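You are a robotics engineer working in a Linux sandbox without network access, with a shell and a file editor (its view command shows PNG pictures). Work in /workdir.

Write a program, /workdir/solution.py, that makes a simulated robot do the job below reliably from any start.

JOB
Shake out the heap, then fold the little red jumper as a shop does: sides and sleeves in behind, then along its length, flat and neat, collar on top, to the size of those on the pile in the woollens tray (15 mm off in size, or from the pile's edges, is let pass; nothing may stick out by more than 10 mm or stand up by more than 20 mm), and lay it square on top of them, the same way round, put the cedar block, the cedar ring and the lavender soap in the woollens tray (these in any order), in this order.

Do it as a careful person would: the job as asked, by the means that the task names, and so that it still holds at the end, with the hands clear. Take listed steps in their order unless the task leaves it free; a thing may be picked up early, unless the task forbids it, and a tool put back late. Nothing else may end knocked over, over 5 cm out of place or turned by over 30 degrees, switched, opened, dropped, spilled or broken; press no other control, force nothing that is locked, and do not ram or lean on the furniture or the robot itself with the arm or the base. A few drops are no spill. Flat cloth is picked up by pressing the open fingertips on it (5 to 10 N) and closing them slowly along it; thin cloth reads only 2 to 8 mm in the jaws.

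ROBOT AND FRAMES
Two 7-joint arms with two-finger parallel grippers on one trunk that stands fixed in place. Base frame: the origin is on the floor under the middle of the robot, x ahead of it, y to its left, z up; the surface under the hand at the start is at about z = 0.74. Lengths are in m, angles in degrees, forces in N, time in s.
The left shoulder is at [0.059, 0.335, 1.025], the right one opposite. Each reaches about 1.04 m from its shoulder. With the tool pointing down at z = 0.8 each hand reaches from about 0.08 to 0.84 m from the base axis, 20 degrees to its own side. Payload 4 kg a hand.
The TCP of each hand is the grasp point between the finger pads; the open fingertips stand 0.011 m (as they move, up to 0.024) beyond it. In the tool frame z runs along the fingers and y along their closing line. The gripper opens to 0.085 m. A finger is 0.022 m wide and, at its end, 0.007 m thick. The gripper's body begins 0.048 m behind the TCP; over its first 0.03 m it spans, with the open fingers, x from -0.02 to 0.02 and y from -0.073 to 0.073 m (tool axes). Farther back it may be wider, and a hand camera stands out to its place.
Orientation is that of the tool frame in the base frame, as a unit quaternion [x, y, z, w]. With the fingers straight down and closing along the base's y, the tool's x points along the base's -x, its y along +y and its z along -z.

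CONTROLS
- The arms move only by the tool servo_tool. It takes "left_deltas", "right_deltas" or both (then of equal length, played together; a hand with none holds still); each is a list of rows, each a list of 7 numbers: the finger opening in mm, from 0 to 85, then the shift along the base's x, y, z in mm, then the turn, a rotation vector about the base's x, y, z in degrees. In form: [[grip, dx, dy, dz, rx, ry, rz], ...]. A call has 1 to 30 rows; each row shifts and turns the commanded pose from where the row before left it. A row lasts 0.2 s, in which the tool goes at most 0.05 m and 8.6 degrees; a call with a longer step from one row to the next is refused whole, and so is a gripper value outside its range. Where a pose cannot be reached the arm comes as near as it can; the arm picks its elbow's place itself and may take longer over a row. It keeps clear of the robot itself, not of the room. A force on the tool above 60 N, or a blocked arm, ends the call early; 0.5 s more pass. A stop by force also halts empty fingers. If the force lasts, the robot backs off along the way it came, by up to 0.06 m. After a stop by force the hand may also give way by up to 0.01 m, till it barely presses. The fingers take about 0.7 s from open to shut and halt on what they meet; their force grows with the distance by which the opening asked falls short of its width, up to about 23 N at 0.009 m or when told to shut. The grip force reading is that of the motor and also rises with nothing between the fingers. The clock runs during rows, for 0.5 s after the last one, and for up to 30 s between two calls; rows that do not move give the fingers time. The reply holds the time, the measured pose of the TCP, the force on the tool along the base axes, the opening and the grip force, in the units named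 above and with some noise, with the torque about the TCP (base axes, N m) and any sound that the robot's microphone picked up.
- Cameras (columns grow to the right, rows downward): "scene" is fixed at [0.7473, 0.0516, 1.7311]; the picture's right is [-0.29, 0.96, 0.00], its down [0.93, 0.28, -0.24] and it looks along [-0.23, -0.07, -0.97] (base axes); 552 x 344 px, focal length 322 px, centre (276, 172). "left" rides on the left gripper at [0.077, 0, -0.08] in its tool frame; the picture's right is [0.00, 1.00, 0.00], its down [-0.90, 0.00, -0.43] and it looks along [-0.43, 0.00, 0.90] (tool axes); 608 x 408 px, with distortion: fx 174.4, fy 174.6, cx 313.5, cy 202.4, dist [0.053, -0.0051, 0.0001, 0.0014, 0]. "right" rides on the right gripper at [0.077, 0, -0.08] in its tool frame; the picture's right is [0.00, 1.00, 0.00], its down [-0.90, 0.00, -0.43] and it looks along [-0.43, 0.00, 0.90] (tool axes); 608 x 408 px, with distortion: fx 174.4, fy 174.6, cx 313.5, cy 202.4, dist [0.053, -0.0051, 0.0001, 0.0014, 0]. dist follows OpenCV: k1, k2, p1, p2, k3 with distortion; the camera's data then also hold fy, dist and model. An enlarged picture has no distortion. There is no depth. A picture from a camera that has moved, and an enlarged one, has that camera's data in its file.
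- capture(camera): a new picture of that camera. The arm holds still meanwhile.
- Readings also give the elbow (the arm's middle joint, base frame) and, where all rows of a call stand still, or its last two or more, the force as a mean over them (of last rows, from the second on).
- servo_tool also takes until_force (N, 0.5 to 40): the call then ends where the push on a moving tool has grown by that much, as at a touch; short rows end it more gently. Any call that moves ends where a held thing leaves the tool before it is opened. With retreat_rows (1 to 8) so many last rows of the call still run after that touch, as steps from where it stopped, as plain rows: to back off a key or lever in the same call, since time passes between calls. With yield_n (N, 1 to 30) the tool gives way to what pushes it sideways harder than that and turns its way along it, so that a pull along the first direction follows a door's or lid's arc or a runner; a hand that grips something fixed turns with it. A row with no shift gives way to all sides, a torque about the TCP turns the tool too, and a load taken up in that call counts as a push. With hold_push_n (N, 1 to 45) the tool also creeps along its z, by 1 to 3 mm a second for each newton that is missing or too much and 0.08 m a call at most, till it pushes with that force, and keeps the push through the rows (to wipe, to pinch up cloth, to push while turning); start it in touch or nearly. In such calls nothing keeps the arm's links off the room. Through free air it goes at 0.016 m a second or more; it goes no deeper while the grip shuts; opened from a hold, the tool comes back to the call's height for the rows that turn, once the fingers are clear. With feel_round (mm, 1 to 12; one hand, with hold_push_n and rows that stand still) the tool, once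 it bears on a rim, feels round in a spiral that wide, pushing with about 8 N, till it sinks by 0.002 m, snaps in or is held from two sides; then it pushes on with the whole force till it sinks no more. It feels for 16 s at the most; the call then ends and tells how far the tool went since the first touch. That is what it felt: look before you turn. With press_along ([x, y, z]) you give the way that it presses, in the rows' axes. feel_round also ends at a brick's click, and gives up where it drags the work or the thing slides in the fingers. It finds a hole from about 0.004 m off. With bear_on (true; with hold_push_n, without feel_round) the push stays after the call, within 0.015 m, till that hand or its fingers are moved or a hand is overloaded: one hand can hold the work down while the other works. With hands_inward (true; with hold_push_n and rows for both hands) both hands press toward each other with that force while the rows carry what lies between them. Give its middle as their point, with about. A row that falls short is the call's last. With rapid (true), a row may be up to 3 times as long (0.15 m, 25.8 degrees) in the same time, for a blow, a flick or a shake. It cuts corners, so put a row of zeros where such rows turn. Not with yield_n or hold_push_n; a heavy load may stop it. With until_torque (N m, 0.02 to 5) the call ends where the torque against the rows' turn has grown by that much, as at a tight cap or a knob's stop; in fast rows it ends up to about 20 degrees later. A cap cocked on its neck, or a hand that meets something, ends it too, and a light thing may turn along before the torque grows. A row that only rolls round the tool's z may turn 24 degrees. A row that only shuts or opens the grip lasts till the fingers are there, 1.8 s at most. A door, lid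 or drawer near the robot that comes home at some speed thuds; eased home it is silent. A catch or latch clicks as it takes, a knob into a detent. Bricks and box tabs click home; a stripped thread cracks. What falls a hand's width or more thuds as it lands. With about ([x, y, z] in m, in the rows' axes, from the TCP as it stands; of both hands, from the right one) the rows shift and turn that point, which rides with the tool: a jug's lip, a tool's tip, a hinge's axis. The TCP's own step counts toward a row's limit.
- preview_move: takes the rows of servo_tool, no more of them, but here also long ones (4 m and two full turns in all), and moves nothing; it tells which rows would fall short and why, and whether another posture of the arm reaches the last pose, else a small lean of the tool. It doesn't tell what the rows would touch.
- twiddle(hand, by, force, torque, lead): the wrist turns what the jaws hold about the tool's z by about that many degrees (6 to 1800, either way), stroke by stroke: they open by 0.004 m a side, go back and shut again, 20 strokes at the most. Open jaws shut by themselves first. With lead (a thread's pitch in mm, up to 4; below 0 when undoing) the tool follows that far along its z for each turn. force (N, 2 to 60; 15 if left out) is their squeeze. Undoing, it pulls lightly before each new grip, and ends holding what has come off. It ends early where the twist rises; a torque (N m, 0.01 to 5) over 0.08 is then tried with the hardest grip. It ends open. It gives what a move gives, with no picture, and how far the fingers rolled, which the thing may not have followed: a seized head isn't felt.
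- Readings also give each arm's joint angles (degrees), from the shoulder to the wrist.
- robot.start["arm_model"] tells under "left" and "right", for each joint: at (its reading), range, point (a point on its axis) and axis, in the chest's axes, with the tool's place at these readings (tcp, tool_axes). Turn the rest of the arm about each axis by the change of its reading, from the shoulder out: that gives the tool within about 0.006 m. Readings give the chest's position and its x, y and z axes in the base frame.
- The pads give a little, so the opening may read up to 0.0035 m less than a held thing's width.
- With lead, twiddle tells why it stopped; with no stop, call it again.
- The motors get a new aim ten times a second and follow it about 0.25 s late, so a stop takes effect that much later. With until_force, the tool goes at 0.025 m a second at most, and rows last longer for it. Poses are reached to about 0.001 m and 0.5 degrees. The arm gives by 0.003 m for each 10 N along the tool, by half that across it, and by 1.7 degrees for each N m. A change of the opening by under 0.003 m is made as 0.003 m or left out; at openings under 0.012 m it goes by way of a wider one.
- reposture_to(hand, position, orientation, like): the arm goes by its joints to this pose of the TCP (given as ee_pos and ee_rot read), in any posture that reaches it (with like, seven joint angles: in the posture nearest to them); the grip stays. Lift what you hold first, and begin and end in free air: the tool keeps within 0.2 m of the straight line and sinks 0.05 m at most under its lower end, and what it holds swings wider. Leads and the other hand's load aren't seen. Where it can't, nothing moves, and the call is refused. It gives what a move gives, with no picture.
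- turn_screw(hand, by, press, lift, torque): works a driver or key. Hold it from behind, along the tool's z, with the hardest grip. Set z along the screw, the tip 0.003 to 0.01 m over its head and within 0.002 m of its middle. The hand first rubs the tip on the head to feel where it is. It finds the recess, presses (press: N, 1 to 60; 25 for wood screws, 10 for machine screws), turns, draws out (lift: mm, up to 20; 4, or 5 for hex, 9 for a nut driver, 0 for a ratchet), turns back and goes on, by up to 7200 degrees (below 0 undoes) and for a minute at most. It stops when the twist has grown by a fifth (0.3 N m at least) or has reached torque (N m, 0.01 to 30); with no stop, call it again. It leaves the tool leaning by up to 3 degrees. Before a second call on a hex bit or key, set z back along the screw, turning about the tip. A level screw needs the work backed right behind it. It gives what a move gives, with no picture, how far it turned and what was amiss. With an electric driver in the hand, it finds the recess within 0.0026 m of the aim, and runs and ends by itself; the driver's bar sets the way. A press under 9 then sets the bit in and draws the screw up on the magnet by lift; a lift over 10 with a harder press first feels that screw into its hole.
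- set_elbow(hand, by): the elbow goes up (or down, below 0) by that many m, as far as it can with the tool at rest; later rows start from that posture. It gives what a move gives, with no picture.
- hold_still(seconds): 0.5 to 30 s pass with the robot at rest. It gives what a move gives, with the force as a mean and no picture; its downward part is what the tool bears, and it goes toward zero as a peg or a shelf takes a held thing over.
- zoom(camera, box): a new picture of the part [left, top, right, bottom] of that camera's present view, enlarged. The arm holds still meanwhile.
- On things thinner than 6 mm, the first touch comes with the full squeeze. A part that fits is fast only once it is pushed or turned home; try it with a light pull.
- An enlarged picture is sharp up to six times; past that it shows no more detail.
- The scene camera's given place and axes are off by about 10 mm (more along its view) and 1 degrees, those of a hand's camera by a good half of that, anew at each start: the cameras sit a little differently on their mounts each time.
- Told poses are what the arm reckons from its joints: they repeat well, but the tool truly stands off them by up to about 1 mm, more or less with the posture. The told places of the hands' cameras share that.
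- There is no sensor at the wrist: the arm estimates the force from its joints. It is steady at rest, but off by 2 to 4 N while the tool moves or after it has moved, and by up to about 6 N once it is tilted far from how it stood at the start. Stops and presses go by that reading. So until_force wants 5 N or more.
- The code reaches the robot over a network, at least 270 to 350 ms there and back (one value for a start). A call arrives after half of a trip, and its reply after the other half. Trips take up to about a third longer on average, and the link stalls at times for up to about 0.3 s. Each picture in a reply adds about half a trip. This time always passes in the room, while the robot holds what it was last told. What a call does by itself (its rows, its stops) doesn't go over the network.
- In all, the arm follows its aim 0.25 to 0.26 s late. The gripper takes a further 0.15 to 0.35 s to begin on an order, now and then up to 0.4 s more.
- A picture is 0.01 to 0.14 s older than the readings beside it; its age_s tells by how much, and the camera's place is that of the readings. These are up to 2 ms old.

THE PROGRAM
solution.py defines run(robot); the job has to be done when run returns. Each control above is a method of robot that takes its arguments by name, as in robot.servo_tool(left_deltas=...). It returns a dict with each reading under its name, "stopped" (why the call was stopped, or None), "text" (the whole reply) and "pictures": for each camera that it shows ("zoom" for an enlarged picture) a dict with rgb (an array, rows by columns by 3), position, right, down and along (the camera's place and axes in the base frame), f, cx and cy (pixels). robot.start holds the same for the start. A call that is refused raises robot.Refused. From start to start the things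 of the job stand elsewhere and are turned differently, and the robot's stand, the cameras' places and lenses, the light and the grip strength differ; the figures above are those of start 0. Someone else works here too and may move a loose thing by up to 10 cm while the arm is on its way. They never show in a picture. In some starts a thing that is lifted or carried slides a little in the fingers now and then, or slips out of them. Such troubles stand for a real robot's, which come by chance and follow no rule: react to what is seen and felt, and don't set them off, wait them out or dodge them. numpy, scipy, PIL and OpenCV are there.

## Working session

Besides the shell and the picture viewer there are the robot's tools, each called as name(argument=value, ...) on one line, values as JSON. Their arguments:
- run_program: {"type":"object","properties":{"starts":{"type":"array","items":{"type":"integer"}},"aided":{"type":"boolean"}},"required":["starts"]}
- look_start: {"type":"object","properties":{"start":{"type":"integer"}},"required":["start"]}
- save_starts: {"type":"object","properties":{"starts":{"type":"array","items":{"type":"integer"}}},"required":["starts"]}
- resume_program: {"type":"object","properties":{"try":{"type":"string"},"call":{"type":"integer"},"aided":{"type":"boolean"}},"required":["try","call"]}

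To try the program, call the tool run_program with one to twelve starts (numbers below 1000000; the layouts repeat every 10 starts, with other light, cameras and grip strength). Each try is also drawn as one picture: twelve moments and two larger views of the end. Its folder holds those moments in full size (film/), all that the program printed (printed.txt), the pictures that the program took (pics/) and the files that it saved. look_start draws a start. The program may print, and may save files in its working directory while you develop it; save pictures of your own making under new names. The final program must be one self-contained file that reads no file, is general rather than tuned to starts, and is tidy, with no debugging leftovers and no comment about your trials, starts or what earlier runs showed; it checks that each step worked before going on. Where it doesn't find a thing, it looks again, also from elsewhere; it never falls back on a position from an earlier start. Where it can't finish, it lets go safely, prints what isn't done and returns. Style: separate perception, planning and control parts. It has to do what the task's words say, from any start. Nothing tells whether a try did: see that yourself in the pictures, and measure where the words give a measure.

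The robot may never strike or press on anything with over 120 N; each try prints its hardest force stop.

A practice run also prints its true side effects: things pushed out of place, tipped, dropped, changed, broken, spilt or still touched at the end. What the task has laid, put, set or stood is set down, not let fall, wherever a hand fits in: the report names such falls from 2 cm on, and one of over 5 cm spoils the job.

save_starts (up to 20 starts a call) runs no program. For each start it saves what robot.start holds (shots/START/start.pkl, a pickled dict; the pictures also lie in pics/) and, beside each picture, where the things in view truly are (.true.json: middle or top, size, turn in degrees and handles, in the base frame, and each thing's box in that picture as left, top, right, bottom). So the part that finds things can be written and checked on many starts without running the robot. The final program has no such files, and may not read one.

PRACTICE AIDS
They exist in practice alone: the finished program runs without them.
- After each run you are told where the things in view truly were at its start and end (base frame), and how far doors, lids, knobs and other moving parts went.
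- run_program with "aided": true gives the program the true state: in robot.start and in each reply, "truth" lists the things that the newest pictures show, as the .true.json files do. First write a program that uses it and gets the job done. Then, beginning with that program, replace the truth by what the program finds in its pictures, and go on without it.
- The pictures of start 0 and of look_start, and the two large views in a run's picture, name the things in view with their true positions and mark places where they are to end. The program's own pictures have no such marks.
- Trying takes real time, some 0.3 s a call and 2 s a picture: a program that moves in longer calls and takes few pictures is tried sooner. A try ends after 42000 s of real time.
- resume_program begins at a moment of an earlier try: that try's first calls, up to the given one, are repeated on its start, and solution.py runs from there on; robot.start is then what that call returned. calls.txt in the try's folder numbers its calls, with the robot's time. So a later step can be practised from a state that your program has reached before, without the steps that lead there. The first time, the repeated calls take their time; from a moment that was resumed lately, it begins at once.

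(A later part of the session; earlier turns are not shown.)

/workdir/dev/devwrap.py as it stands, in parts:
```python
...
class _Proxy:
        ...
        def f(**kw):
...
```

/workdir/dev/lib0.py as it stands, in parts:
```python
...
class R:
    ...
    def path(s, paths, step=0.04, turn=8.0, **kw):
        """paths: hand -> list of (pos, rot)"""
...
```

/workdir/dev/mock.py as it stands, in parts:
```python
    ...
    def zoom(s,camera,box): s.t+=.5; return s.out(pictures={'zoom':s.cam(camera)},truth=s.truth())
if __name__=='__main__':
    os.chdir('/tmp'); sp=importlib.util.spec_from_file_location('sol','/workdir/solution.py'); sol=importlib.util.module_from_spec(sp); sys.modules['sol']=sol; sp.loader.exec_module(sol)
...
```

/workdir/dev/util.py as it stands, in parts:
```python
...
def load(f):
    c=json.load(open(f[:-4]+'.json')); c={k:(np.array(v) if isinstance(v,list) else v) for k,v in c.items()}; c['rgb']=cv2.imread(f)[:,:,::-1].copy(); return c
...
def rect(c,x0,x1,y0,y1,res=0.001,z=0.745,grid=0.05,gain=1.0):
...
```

View /workdir/runs/006_start7/film.png

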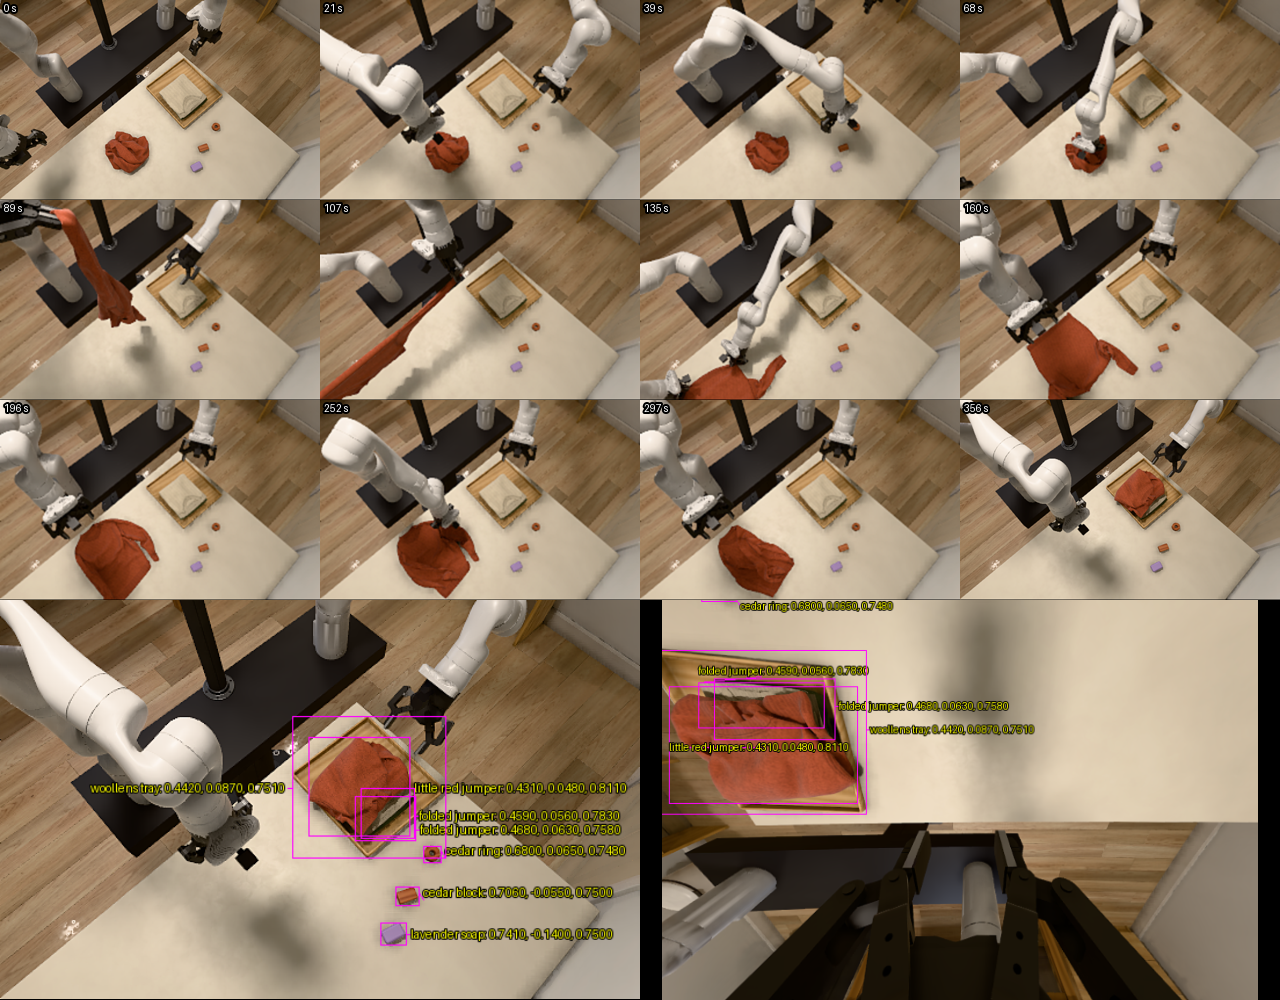

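```bash
cd /workdir/dev; cat util.py mont.py; ls ../runs/006_start7/pics | head -80; cat ../runs/006_start3/*.txt | tail -20; ls ../runs/006_start3 ../runs/006_start4; tail -5 ../runs/006_start4/log.txt
```

```text
import json,cv2,numpy as np,os,sys,glob
def load(f):
    c=json.load(open(f[:-4]+'.json')); c={k:(np.array(v) if isinstance(v,list) else v) for k,v in c.items()}; c['rgb']=cv2.imread(f)[:,:,::-1].copy(); return c
sys.path.insert(0,'/workdir/dev')
from lib0 import project
def rect(c,x0,x1,y0,y1,res=0.001,z=0.745,grid=0.05,gain=1.0):
    xs=np.arange(x1,x0,-res); ys=np.arange(y1,y0,-res); X,Y=np.meshgrid(xs,ys,indexing='ij')
    u=project(c,np.c_[X.ravel(),Y.ravel(),np.full(X.size,z)]).astype(np.float32)
    im=cv2.remap(c['rgb'][:,:,::-1],u[:,0].reshape(X.shape),u[:,1].reshape(X.shape),cv2.INTER_CUBIC)
    im=np.clip(im*gain,0,255).astype(np.uint8)
    if grid:
        for x in np.arange(np.ceil(x0/grid)*grid,x1,grid):
            r=int(round((x1-x)/res)); cv2.putText(im,f'{x:.2f}',(0,r),0,.35,(255,0,0))
            for y in np.arange(np.ceil(y0/grid)*grid,y1,grid):
                q=int(round((y1-y)/res)); cv2.drawMarker(im,(q,r),(0,255,0),cv2.MARKER_CROSS,5); cv2.putText(im,f'{y:.2f}',(q-15,10),0,.35,(255,0,0))
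    return im
import sys,cv2,numpy as np,os
out=sys.argv[1]; cols=int(sys.argv[2]); W=int(sys.argv[3]); fs=sys.argv[4:]
H=int(W*0.67); ims=[]
for f in fs:
    im=cv2.imread(f); k=min(W/im.shape[1],H/im.shape[0]); im=cv2.resize(im,None,fx=k,fy=k,interpolation=cv2.INTER_AREA if k<1 else cv2.INTER_CUBIC)
    c=np.zeros((H,W,3),np.uint8); c[:min(H,im.shape[0]),:min(W,im.shape[1])]=im[:H,:W]
    cv2.putText(c,os.path.basename(f)[:-4],(4,14),0,0.45,(0,255,0),1); ims.append(c)
while len(ims)%cols: ims.append(np.zeros((H,W,3),np.uint8))
cv2.imwrite(out,np.vstack([np.hstack(ims[k:k+cols]) for k in range(0,len(ims),cols)]))
000_left.json
000_left.png
000_right.json
000_right.png
000_scene.json
000_scene.png
006_left.json
006_left.png
009_left.json
009_left.png
011_left.json
011_left.png
014_left.json
014_left.png
018_right.json
018_right.png
020_right.json
020_right.png
023_right.json
023_right.png
025_right.json
025_right.png
029_left.json
029_left.png
034_right.json
034_right.png
042_right.json
042_right.png
044_right.json
044_right.png
050_left.json
050_left.png
052_left.json
052_left.png
067_right.json
067_right.png
068_zoom.json
068_zoom.png
080_right.json
080_right.png
081_zoom.json
081_zoom.png
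092_right.json
092_right.png
093_zoom.json
093_zoom.png
101_right.json
101_right.png
102_zoom.json
102_zoom.png
110_right.json
110_right.png
111_zoom.json
111_zoom.png
119_right.json
119_right.png
120_zoom.json
120_zoom.png
129_right.json
129_right.png
130_zoom.json
130_zoom.png
138_right.json
138_right.png
139_zoom.json
139_zoom.png
147_right.json
147_right.png
148_zoom.json
148_zoom.png
157_right.json
157_right.png
158_zoom.json
158_zoom.png
163_zoom.json
163_zoom.png
166_left.json
166_left.png
167_zoom.json
167_zoom.png
[29] servo n1 240s t=69.0 L[0.458,-0.331,0.789] w10.5 F[0.1,0.9,1.4] q[51,71,-28,38,29,60,-3]
[30] servo n17r 372s t=74.5 L[0.41,-0.389,1.317] w9.9 F[0.0,0.7,2.5] q[52,28,-20,64,28,16,-20] R[0.36,-0.71,1.039] w85.2 F[1.2,1.7,0.0] q[-62,35,-10,62,-4,96,53]
[31] capture right T [[0.416,-0.424,1.003],[0.365,-0.409,1.033],[0.414,-0.352,1.166],[0.487,-0.399,1.161]] [0.455, -0.443, 1.147] 0.12 1.343
lowest 0.23942212933963847 L 0.3205778706603616
[32] servo n8r 150s t=78.1 L[0.415,-0.221,0.907] w9.9 F[0.0,-0.1,0.0] q[45,40,-17,84,12,34,1]
[33] capture right T [[0.408,-0.433,0.742],[0.371,-0.376,0.747],[0.372,-0.187,0.754],[0.478,-0.243,0.747]] [0.426, -0.288, 0.749] 0.23 0.924
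end [ 0.44  -0.436] -107.80439021888803
[34] servo n6r 128s t=81.3 R[0.438,-0.44,0.79] w70.5 F[0.6,0.9,0.6] q[-52,42,-31,114,5,32,95]
[35] servo n9 189s t=85.0 R[0.438,-0.443,0.766] w6.3 F[-0.1,3.5,11.4] q[-51,45,-30,114,6,29,95]
pinch {'right': (70, 6.3, np.float64(11.4))}
[36] servo n14r 321s t=90.1 L[0.42,0.019,0.98] w85.2 F[-0.5,-0.1,1.6] q[-38,52,-77,117,-2,21,71] R[0.404,-0.295,1.549] w6.0 F[-0.4,3.6,-4.4] q[-87,-1,-33,49,-81,109,52]
[37] capture left T [[0.416,-0.281,1.533],[0.426,-0.305,0.839],[0.455,-0.324,1.051],[0.424,-0.326,1.344]] [0.473, -0.34, 1.189] 0.09 1.564
lowest 0.10008380539692574 L 0.6899161946030743
[38] servo n7r 152s t=93.2 R[0.404,-0.476,1.268] w6.0 F[1.7,2.6,-2.8] q[-94,12,-32,91,-60,102,107]
[39] capture left T [[0.417,-0.46,1.253],[0.406,-0.269,0.742],[0.457,-0.414,0.766],[0.436,-0.484,1.059]] [0.484, -0.469, 0.903] 0.16 1.284
end [ 0.433 -0.256] 94.08438728664555
[40] servo n6r 138s t=96.7 L[0.432,-0.252,0.789] w70.5 F[-0.5,-1.1,1.2] q[45,57,-17,68,6,41,29]
[41] servo n9 124s t=100.6 L[0.432,-0.25,0.766] w9.3 F[-0.4,1.0,4.8] q[45,59,-17,68,6,38,30]
pinch {'left': (70, 9.3, np.float64(4.8))}
[42] servo n6r 239s t=103.3 L[0.392,-0.149,1.162] w8.7 F[-0.9,-0.3,0.0] q[60,31,-9,47,22,92,26] R[0.392,-0.791,1.163] w6.0 F[0.3,1.8,0.3] q[-75,33,-24,46,-4,94,144]
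../runs/006_start3:
log.txt
pics
printed.txt
solution.py

../runs/006_start4:
log.txt
pics
printed.txt
solution.py
[45] capture right T [[0.45,-0.33,1.263],[0.371,-0.457,1.295],[0.424,-0.448,1.461],[0.441,-0.408,1.476]] [0.435, -0.437, 1.545] 0.11 1.6
lowest 0.22629211085811463 L 0.5637078891418854
[46] servo n9r 497s t=109.6 L[0.409,-0.209,1.133] w10.8 F[3.1,-3.3,-1.9] q[58,29,11,126,16,-71,-12]
[47] capture right T [[0.448,-0.126,0.857],[0.375,-0.272,0.888],[0.423,-0.271,1.055],[0.44,-0.229,1.069]] [0.435, -0.257, 1.139] 0.11 1.193
end [ 0.367 -0.049] -85.4028680852535
```

```bash
cd /workdir/dev; cat > tops.py <<'E'
import sys,glob,os
from util import *
# usage: tops.py OUT cols res  files...
def top(f,res,box=(0.2,0.78,-0.72,-0.1)):
    c=load(f); im=rect(c,*box,res,0.745,0.1,1.0)
    g=im[im[:,:,2]>im[:,:,1]*1.5]
    k=min(2.5,190/max(np.percentile(g[:,2],90),1)) if len(g) else 1
    im=np.clip(im*k,0,255).astype(np.uint8)
    cv2.putText(im,f.split('/')[-3][2:]+' '+os.path.basename(f)[:3],(30,im.shape[0]-6),0,0.45,(255,0,0),1); return im
def sheet(ims,cols,out):
    while len(ims)%cols: ims.append(np.zeros_like(ims[0]))
    cv2.imwrite(out,np.vstack([np.hstack(ims[k:k+cols]) for k in range(0,len(ims),cols)]))
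if __name__=='__main__':
    box=eval(os.environ.get('BOX','(0.2,0.78,-0.72,-0.1)'))
    sheet([top(f,float(sys.argv[3]),box) for f in sys.argv[4:]],int(sys.argv[2]),sys.argv[1])
E
BOX="(0.2,0.75,-1.05,-0.08)" python3 tops.py /tmp/a.png 3 0.0019 $(for s in 0 2 5 6 7 8 9 10 11; do ls ../runs/006_start$s/pics/*zoom.png | sed -n 1p; done)
python3 tops.py /tmp/b.png 4 0.0016 $(for s in 0 2 5 6 7 8 9 11; do ls ../runs/006_start$s/pics/*zoom.png | sed -n 2p; done)
python3 tops.py /tmp/c.png 4 0.0016 $(for s in 0 5 6 7 8 9 11; do ls ../runs/006_start$s/pics/*zoom.png | sed -n 3p; done)
```

```text
(no output)
```

View /tmp/a.png

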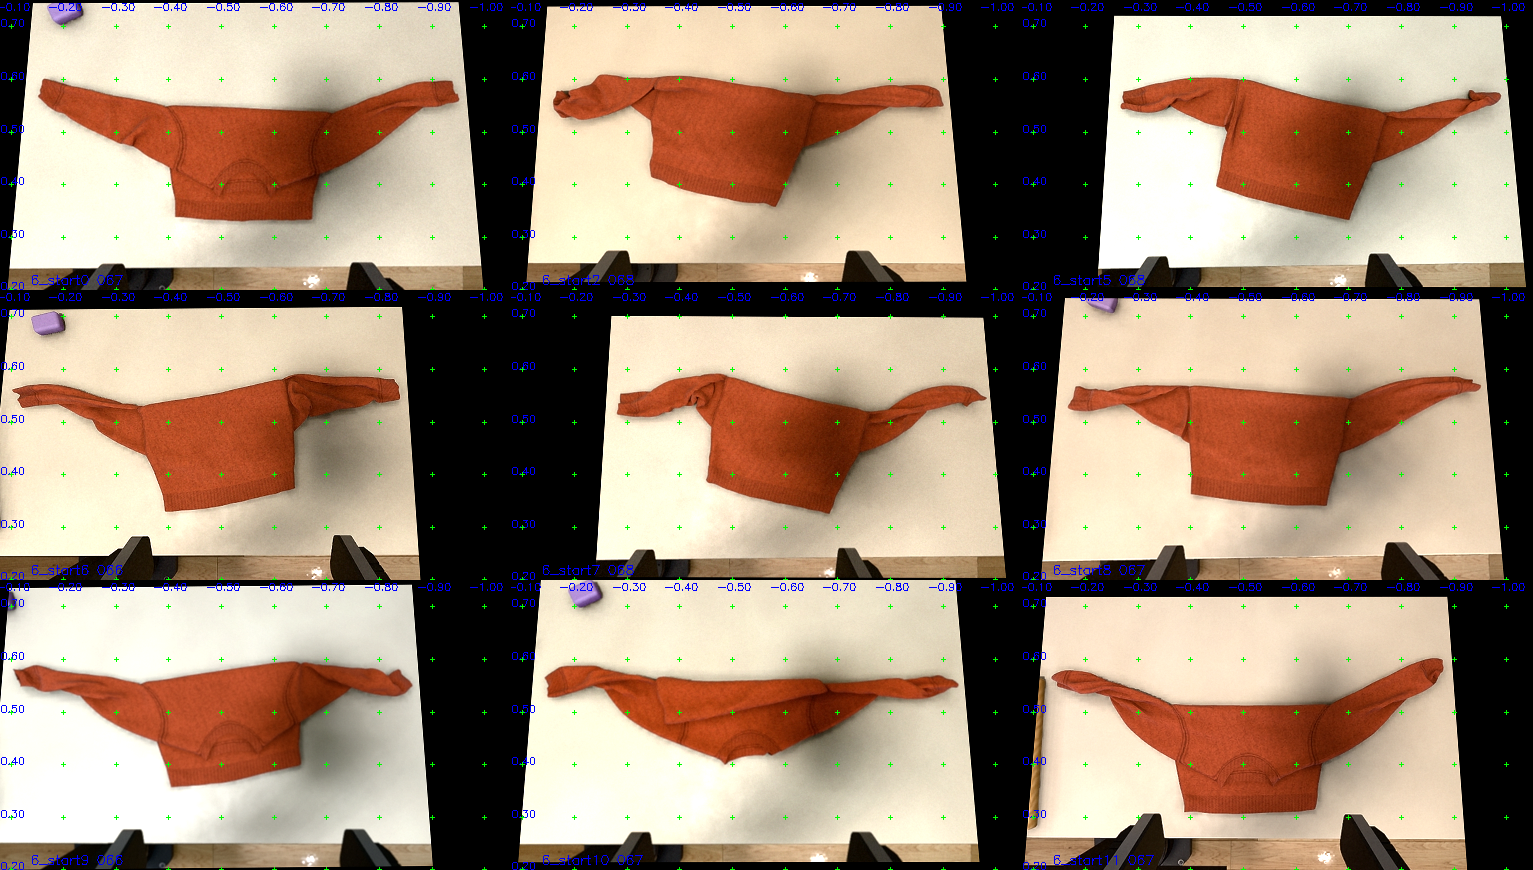

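View /tmp/b.png

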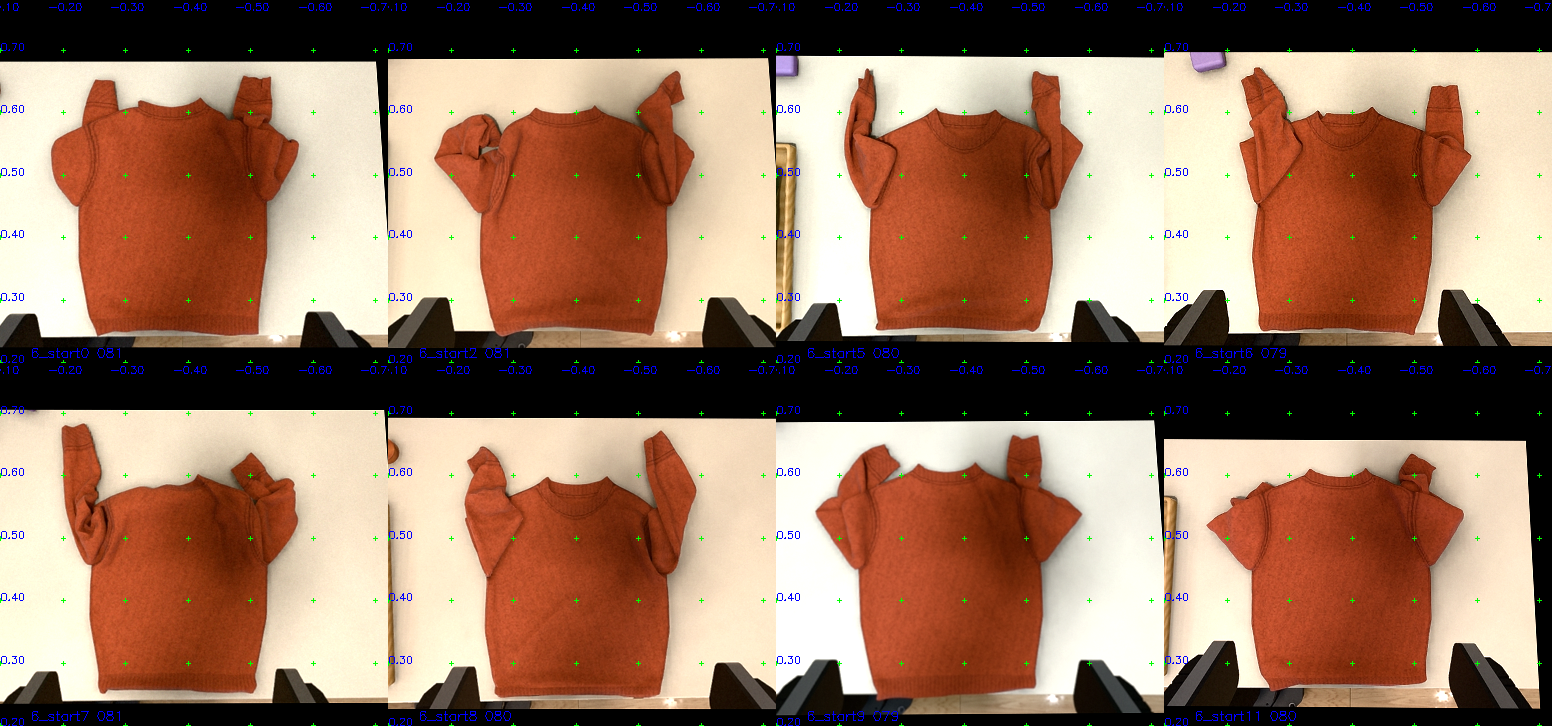

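View /tmp/c.png

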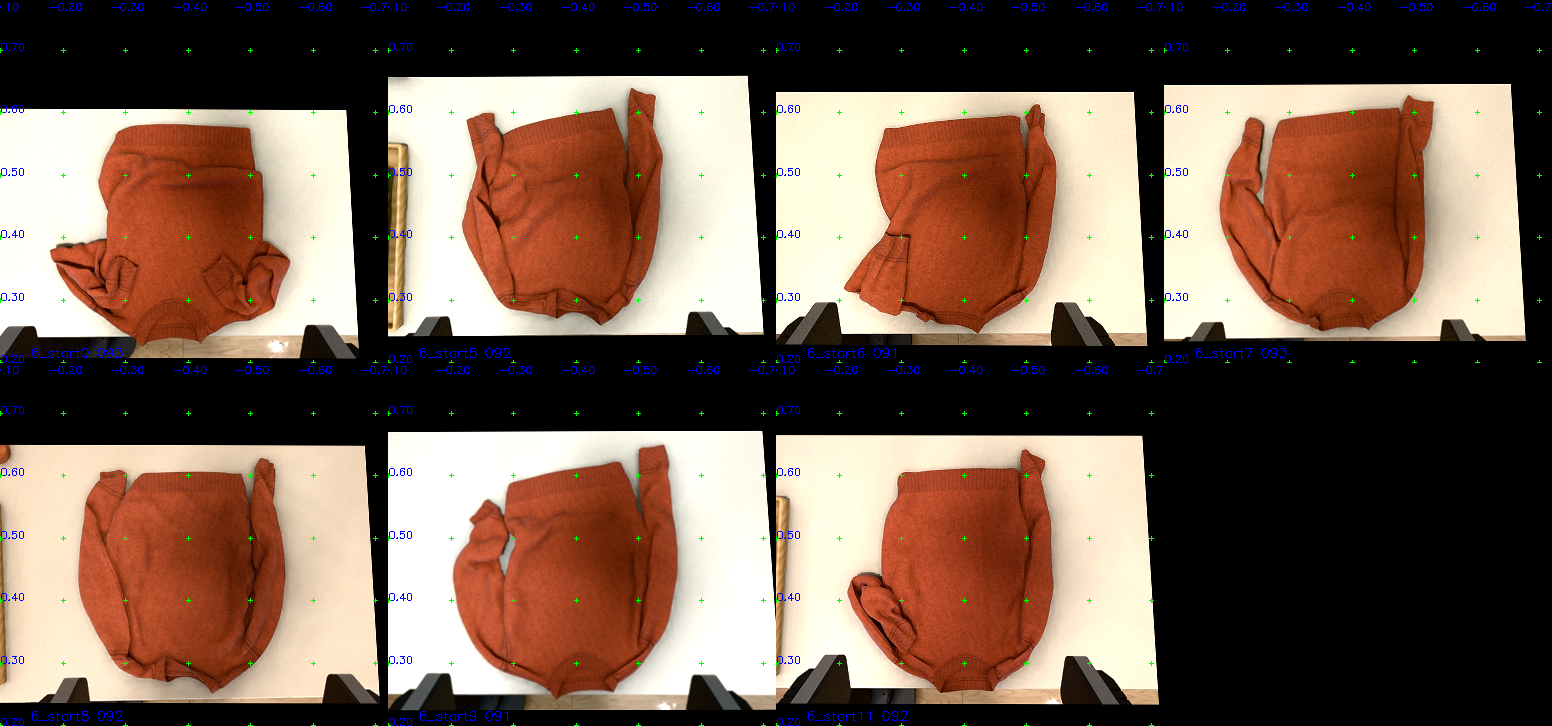

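```bash
cd /workdir/dev; export BOX="(0.2,0.7,-0.64,-0.14)"; python3 tops.py /tmp/a.png 4 0.0013 $(for s in 8 9; do ls ../runs/006_start$s/pics/*zoom.png | sed -n 3,10p; done); for s in 8 9; do grep -E "op |pinch|carried|FAILED|text|variant" ../runs/006_start$s/log.txt | cut -c1-140| tail -28; done
```

```text
variant 8
pinch {'right': (70, 5.2, np.float64(9.8))}
pinch {'left': (70, 5.5, np.float64(4.9))}
pinch {'left': (54, 3.5, np.float64(5.7)), 'right': (54, 4.1, np.float64(7.6))}
pinch {'left': (54, 4.9, np.float64(4.6)), 'right': (54, 3.5, np.float64(9.0))}
sleeve op 1 0 0.16123888884336254 0.258266012523053
pinch {'right': (36, 2.3, np.float64(15.6))}
   carried w 2.3
cuff op 1 [0.161 0.02 ] [0.019 0.255]
pinch {'right': (66, 4.9, np.float64(6.4))}
   carried w 4.3
hem op 1 4 0.126
pinch {'right': (44, 4.1, np.float64(8.7))}
   carried w 3.5
sleeve op -1 2 -0.14480856673642345 0.17
pinch {'right': (36, 6.4, np.float64(16.3))}
   carried w 5.5
cuff op -1 [-0.087  0.016] [-0.055  0.242]
pinch {'right': (66, 6.1, np.float64(8.6))}
   carried w 6.1000000000000005
hem op -1 1 0.033
pinch {'right': (30, 2.3, np.float64(10.5))}
   carried w 2.3
pinch {'left': (40, 4.9, np.float64(8.9)), 'right': (40, 4.9, np.float64(15.8))}
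pinch {'left': (84, 11.6, np.float64(6.4)), 'right': (84, 0.0, np.float64(2.7))}
pinch {'right': (80, 1.7, np.float64(9.6))}
variant 9
pinch {'right': (70, 5.2, np.float64(13.3))}
pinch {'left': (70, 4.3, np.float64(6.3))}
pinch {'left': (44, 3.5, np.float64(4.7)), 'right': (44, 2.9, np.float64(11.9))}
pinch {'left': (44, 3.2, np.float64(5.5)), 'right': (44, 3.5, np.float64(12.4))}
sleeve op 1 1 0.08044426298526229 0.24
pinch {'right': (36, 5.5, np.float64(17.0))}
   carried w 3.2
cuff op 1 [0.101 0.007] [0.098 0.277]
pinch {'right': (66, 4.9, np.float64(8.7))}
   carried w 4.8999999999999995
hem op 1 4 0.085
pinch {'right': (44, 4.9, np.float64(10.7))}
   carried w 4.8999999999999995
cuff op -1 [-0.171  0.025] [-0.193  0.254]
pinch {'right': (66, 4.1, np.float64(7.5))}
   carried w 4.1000000000000005
sleeve op -1 1 -0.16043846295735945 0.24
pinch {'right': (36, 6.1, np.float64(14.6))}
   carried w 3.5
hem op -1 1 0.085
pinch {'right': (30, 3.2, np.float64(11.5))}
   carried w 2.9
pinch {'left': (40, 2.9, np.float64(3.4)), 'right': (40, 4.3, np.float64(13.5))}
pinch {'left': (72, 5.5, np.float64(4.8)), 'right': (72, 3.5, np.float64(7.7))}
```

View /tmp/a.png

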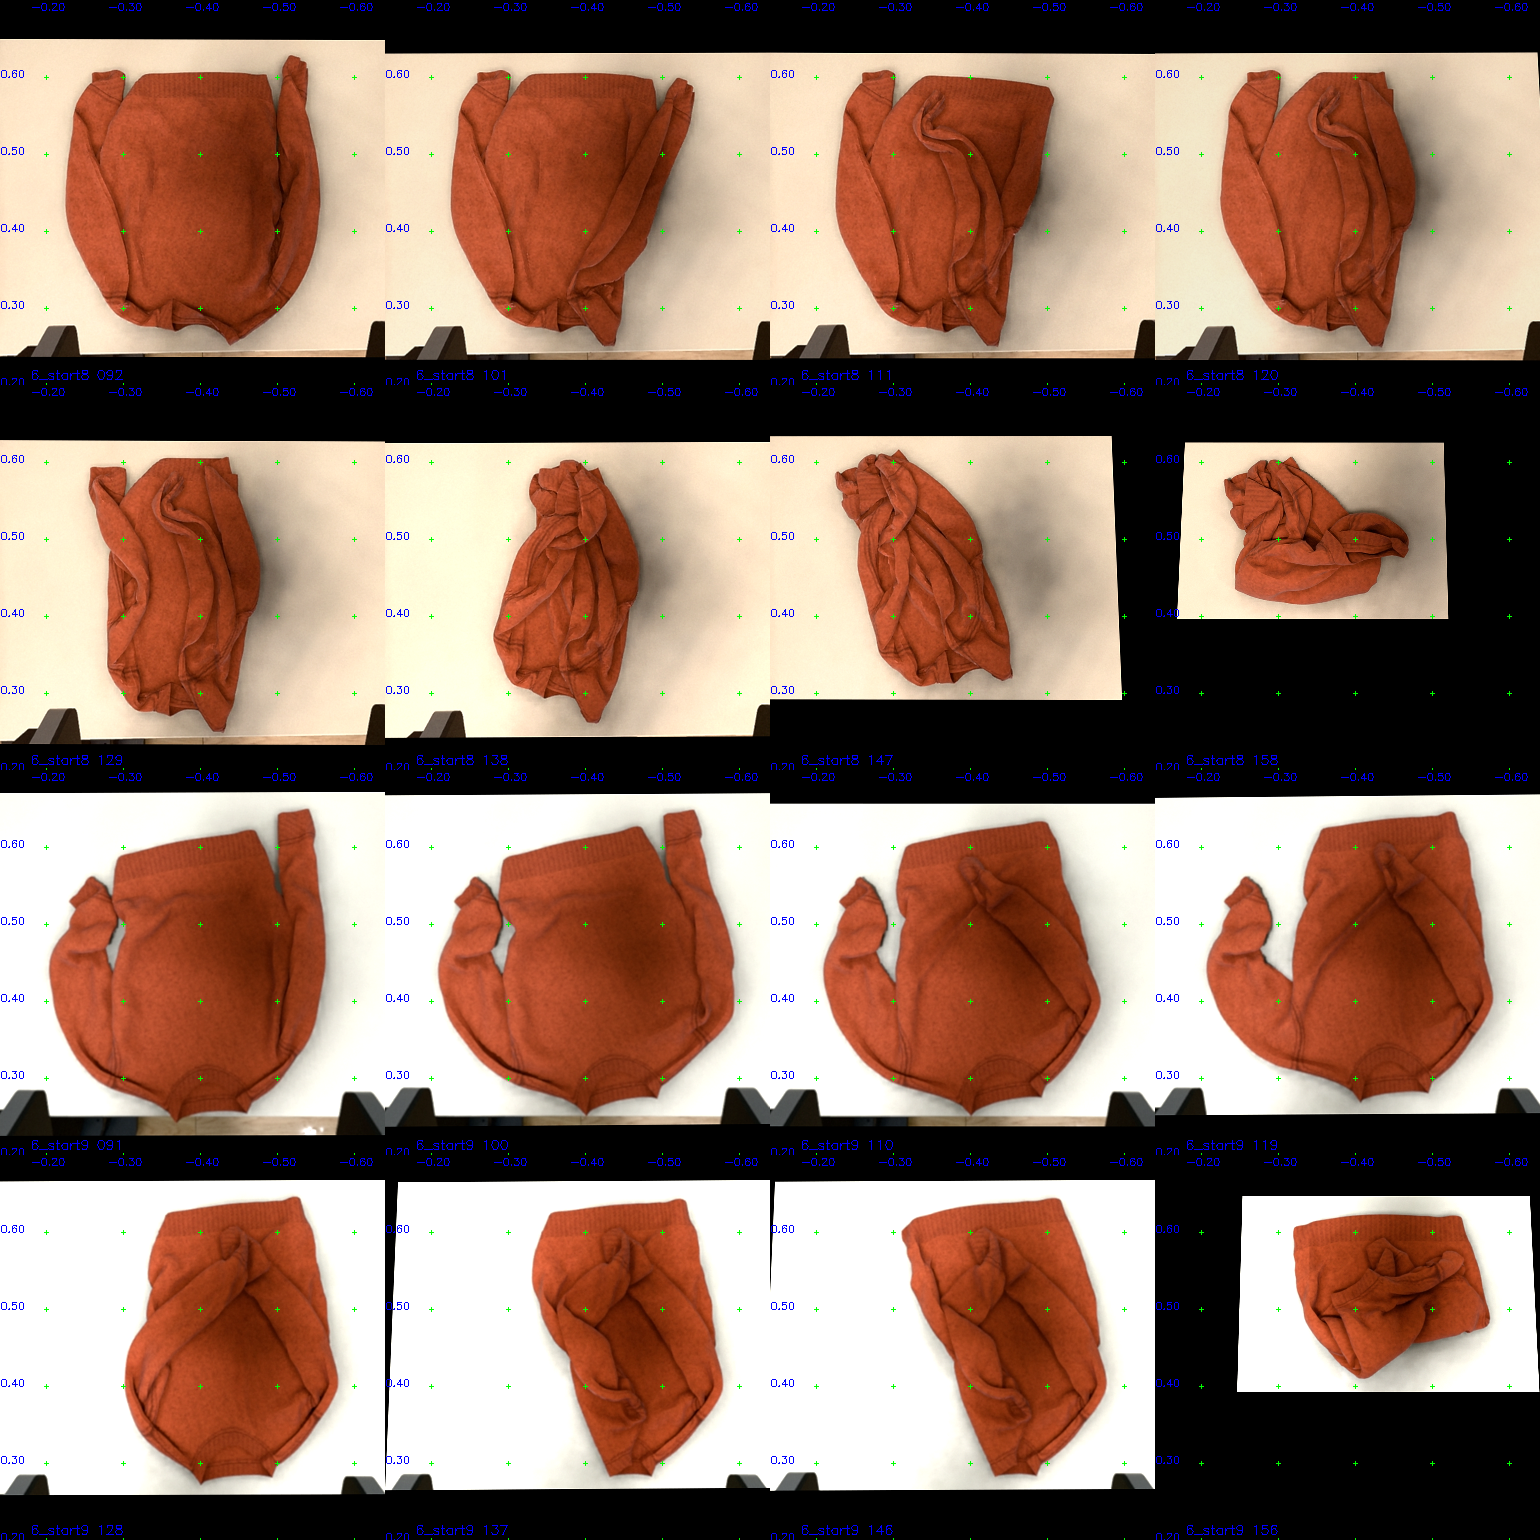

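```bash
cd /workdir/dev; export BOX="(0.2,0.7,-0.64,-0.14)"; python3 tops.py /tmp/a.png 4 0.0013 $(for s in 7 11; do ls ../runs/006_start$s/pics/*zoom.png | sed -n 3,10p; done); for s in 11; do grep -E "op |pinch|carried|FAILED|text|variant" ../runs/006_start$s/log.txt | cut -c1-140| tail -28; done; for s in 1 2 5; do echo == $s; grep -v "^\[.*\] repos" ../runs/006_start$s/log.txt | cut -c1-230 | grep -B8 -m1 Traceback; done; grep -n -B2 -A1 "N\b.*stop\|force" ../runs/006_start5/log.txt | cut -c1-260 | tail -12
```

```text
variant 11
pinch {'right': (70, 4.0, np.float64(9.7))}
pinch {'left': (70, 4.8, np.float64(6.7))}
pinch {'left': (54, 3.5, np.float64(8.1)), 'right': (54, 4.8, np.float64(11.6))}
pinch {'left': (54, 4.8, np.float64(5.4)), 'right': (54, 4.4, np.float64(7.4))}
cuff op 1 [ 0.101 -0.004] [0.09  0.269]
pinch {'right': (66, 4.8, np.float64(8.8))}
   carried w 4.8
sleeve op 1 1 0.09139583562990097 0.24
pinch {'right': (36, 6.8, np.float64(20.2))}
   carried w 2.9
hem op 1 5 0.039
pinch {'right': (22, 2.0, np.float64(12.4))}
   carried w 2.0
sleeve op -1 1 -0.1525074642086531 0.24
pinch {'right': (36, 2.9, np.float64(15.1))}
   carried w 2.4
cuff op -1 [-0.059  0.196] [-0.032  0.238]
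pinch {'right': (66, 7.3, np.float64(19.7))}
   carried w 6.4
hem op -1 2 0.062
pinch {'right': (30, 3.3, np.float64(12.5))}
   carried w 3.3
pinch {'left': (40, 0.0, np.float64(6.9)), 'right': (40, 0.0, np.float64(9.1))}
pinch {'left': (54, 0.0, np.float64(8.3)), 'right': (54, 0.0, np.float64(9.2))}
     text: stopped in row 7 (left hand): the held thing left the tool; the commanded pose is now the measured one
pinch {'left': (68, 0.0, np.float64(7.2)), 'right': (68, 0.0, np.float64(12.3))}
== 1
[43] servo n9 99s t=100.6 L[0.39,-0.353,0.764] w53.2 F[-0.6,0.7,0.7] q[53,69,-25,48,19,50,19]
     text: stopped in row 4 (left hand): the held thing left the tool; the commanded pose is now the measured one
[44] servo n3 72s t=102.8 L[0.392,-0.349,0.767] w20.5 F[-2.0,1.5,8.3] q[52,68,-25,49,19,50,19]
pinch {'left': (70, 20.5, np.float64(8.3))}
[45] servo n8r 117s t=105.7 L[0.392,-0.149,1.163] w4.9 F[-0.2,-2.0,1.3] q[56,32,-18,46,27,94,24] R[0.39,-0.943,1.165] w5.1 F[3.4,2.5,-1.1] q[-79,43,-25,33,-3,82,151]
[46] servo n24 168s t=109.1 L[0.392,-0.149,1.163] w4.9 F[-0.7,0.2,0.2] q[56,32,-18,46,27,94,24] R[0.387,-1.01,1.161] w0.0 F[2.7,-1.5,-2.3] q[-80,44,-25,35,-2,69,154]
     text: stopped in row 14 (right hand): the held thing left the tool; the commanded pose is now the measured one
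span 0.8613404444457784
Traceback (most recent call last):
== 2
shoulder edge left -0.0020000000000000018
shoulder edge right -0.003999999999999997
[61] servo n8r 11s t=167.6 L[0.556,-0.299,0.794] w54.5 F[2.1,-2.5,1.5] q[43,73,-28,34,26,57,4] R[0.556,-0.468,0.794] w54.5 F[-1.4,2.1,1.9] q[-175,-54,-128,92,-58,65,129]
[62] servo n9 297s t=176.2 L[0.555,-0.301,0.768] w3.2 F[0.4,-1.6,6.0] q[43,74,-27,37,26,53,3] R[0.555,-0.47,0.767] w6.0 F[-3.1,5.4,12.5] q[-175,-58,-127,92,-62,65,132]
pinch {'left': (54, 3.2, np.float64(6.0)), 'right': (54, 6.0, np.float64(12.5))}
[63] servo n27r 105s t=179.0 L[0.542,-0.294,0.847] w3.2 F[0.1,-2.6,3.1] q[33,70,-46,42,31,56,27] R[0.544,-0.476,0.83] w4.4 F[0.4,4.6,0.4] q[-175,-80,-85,84,-88,117,158]
     text: left hand out of reach, approached as far as the arm can: row 2 (row 2: the arm would meet the other arm; short by 0.02 m and 5.0 degrees) | right hand out of reach, approached as far as the arm can: row 2 (row 2: joint
     SHORT {'left': (array([ 0.29 , -0.301,  0.774]), 37.8), 'right': (array([ 0.29 , -0.479,  0.774]), 38.9)}
Traceback (most recent call last):
== 5
pinch {'left': (40, 0.0, np.float64(5.7)), 'right': (40, 0.0, np.float64(6.1))}
[122] servo n9 56s t=326.5 L[0.345,-0.288,0.793] w53.9 F[2.0,-0.2,0.6] q[45,57,-31,77,30,33,4] R[0.355,-0.438,0.793] w53.9 F[0.0,-2.3,1.5] q[-55,39,-26,119,-2,38,129]
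     text: stops so far: 1, the hardest at 82 N
[123] servo n9 211s t=335.1 L[0.348,-0.289,0.77] w2.9 F[5.0,0.0,8.5] q[46,59,-29,77,32,30,3] R[0.356,-0.44,0.767] w5.9 F[-0.9,-2.4,13.8] q[-54,43,-25,119,-1,34,129]
     text: stops so far: 1, the hardest at 82 N
pinch {'left': (54, 2.9, np.float64(8.5)), 'right': (54, 5.9, np.float64(13.8))}
[124] servo n11 33s t=336.4 L[0.342,-0.284,0.805] w2.4 F[1.9,-0.2,-1.7] q[61,49,-11,88,40,20,-12] R[0.352,-0.442,0.805] w0.0 F[-1.8,-1.9,-2.2] q[-74,41,-39,126,-5,29,143]
     text: stops so far: 1, the hardest at 82 N | stopped in row 3 (right hand): the held thing left the tool; the commanded pose is now the measured one
Traceback (most recent call last):
136:FLIP FAILED a move ended early: stopped in row 3 (right hand): the force on the tool passed its limit at 82 N (the readings are from after the stop); the commanded pose is now the measured one
137-[104] servo n7 66s t=286.1 R[0.362,-0.329,0.817] w29.7 F[0.2,-0.5,-1.2] q[-24,26,-28,131,24,26,-20]
--
168-     text: stops so far: 1, the hardest at 82 N
169-[120] servo n8 78s t=320.8 L[0.34,-0.289,0.768] w0.0 F[2.1,0.4,1.6] q[46,58,-29,79,32,29,2] R[0.348,-0.442,0.766] w0.0 F[-0.1,-1.1,-0.9] q[-55,43,-24,120,-2,34,130]
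170:     text: stops so far: 1, the hardest at 82 N | stopped in row 6 (right hand): the held thing left the tool; the commanded pose is now the measured one
171-[121] servo n3 45s t=322.3 L[0.339,-0.289,0.768] w0.0 F[3.1,-0.7,5.7] q[46,59,-30,78,32,29,2] R[0.349,-0.442,0.766] w0.0 F[-0.4,-2.1,6.1] q[-55,43,-24,120,-1,34,130]
--
178-pinch {'left': (54, 2.9, np.float64(8.5)), 'right': (54, 5.9, np.float64(13.8))}
179-[124] servo n11 33s t=336.4 L[0.342,-0.284,0.805] w2.4 F[1.9,-0.2,-1.7] q[61,49,-11,88,40,20,-12] R[0.352,-0.442,0.805] w0.0 F[-1.8,-1.9,-2.2] q[-74,41,-39,126,-5,29,143]
180:     text: stops so far: 1, the hardest at 82 N | stopped in row 3 (right hand): the held thing left the tool; the commanded pose is now the measured one
181-Traceback (most recent call last):
```

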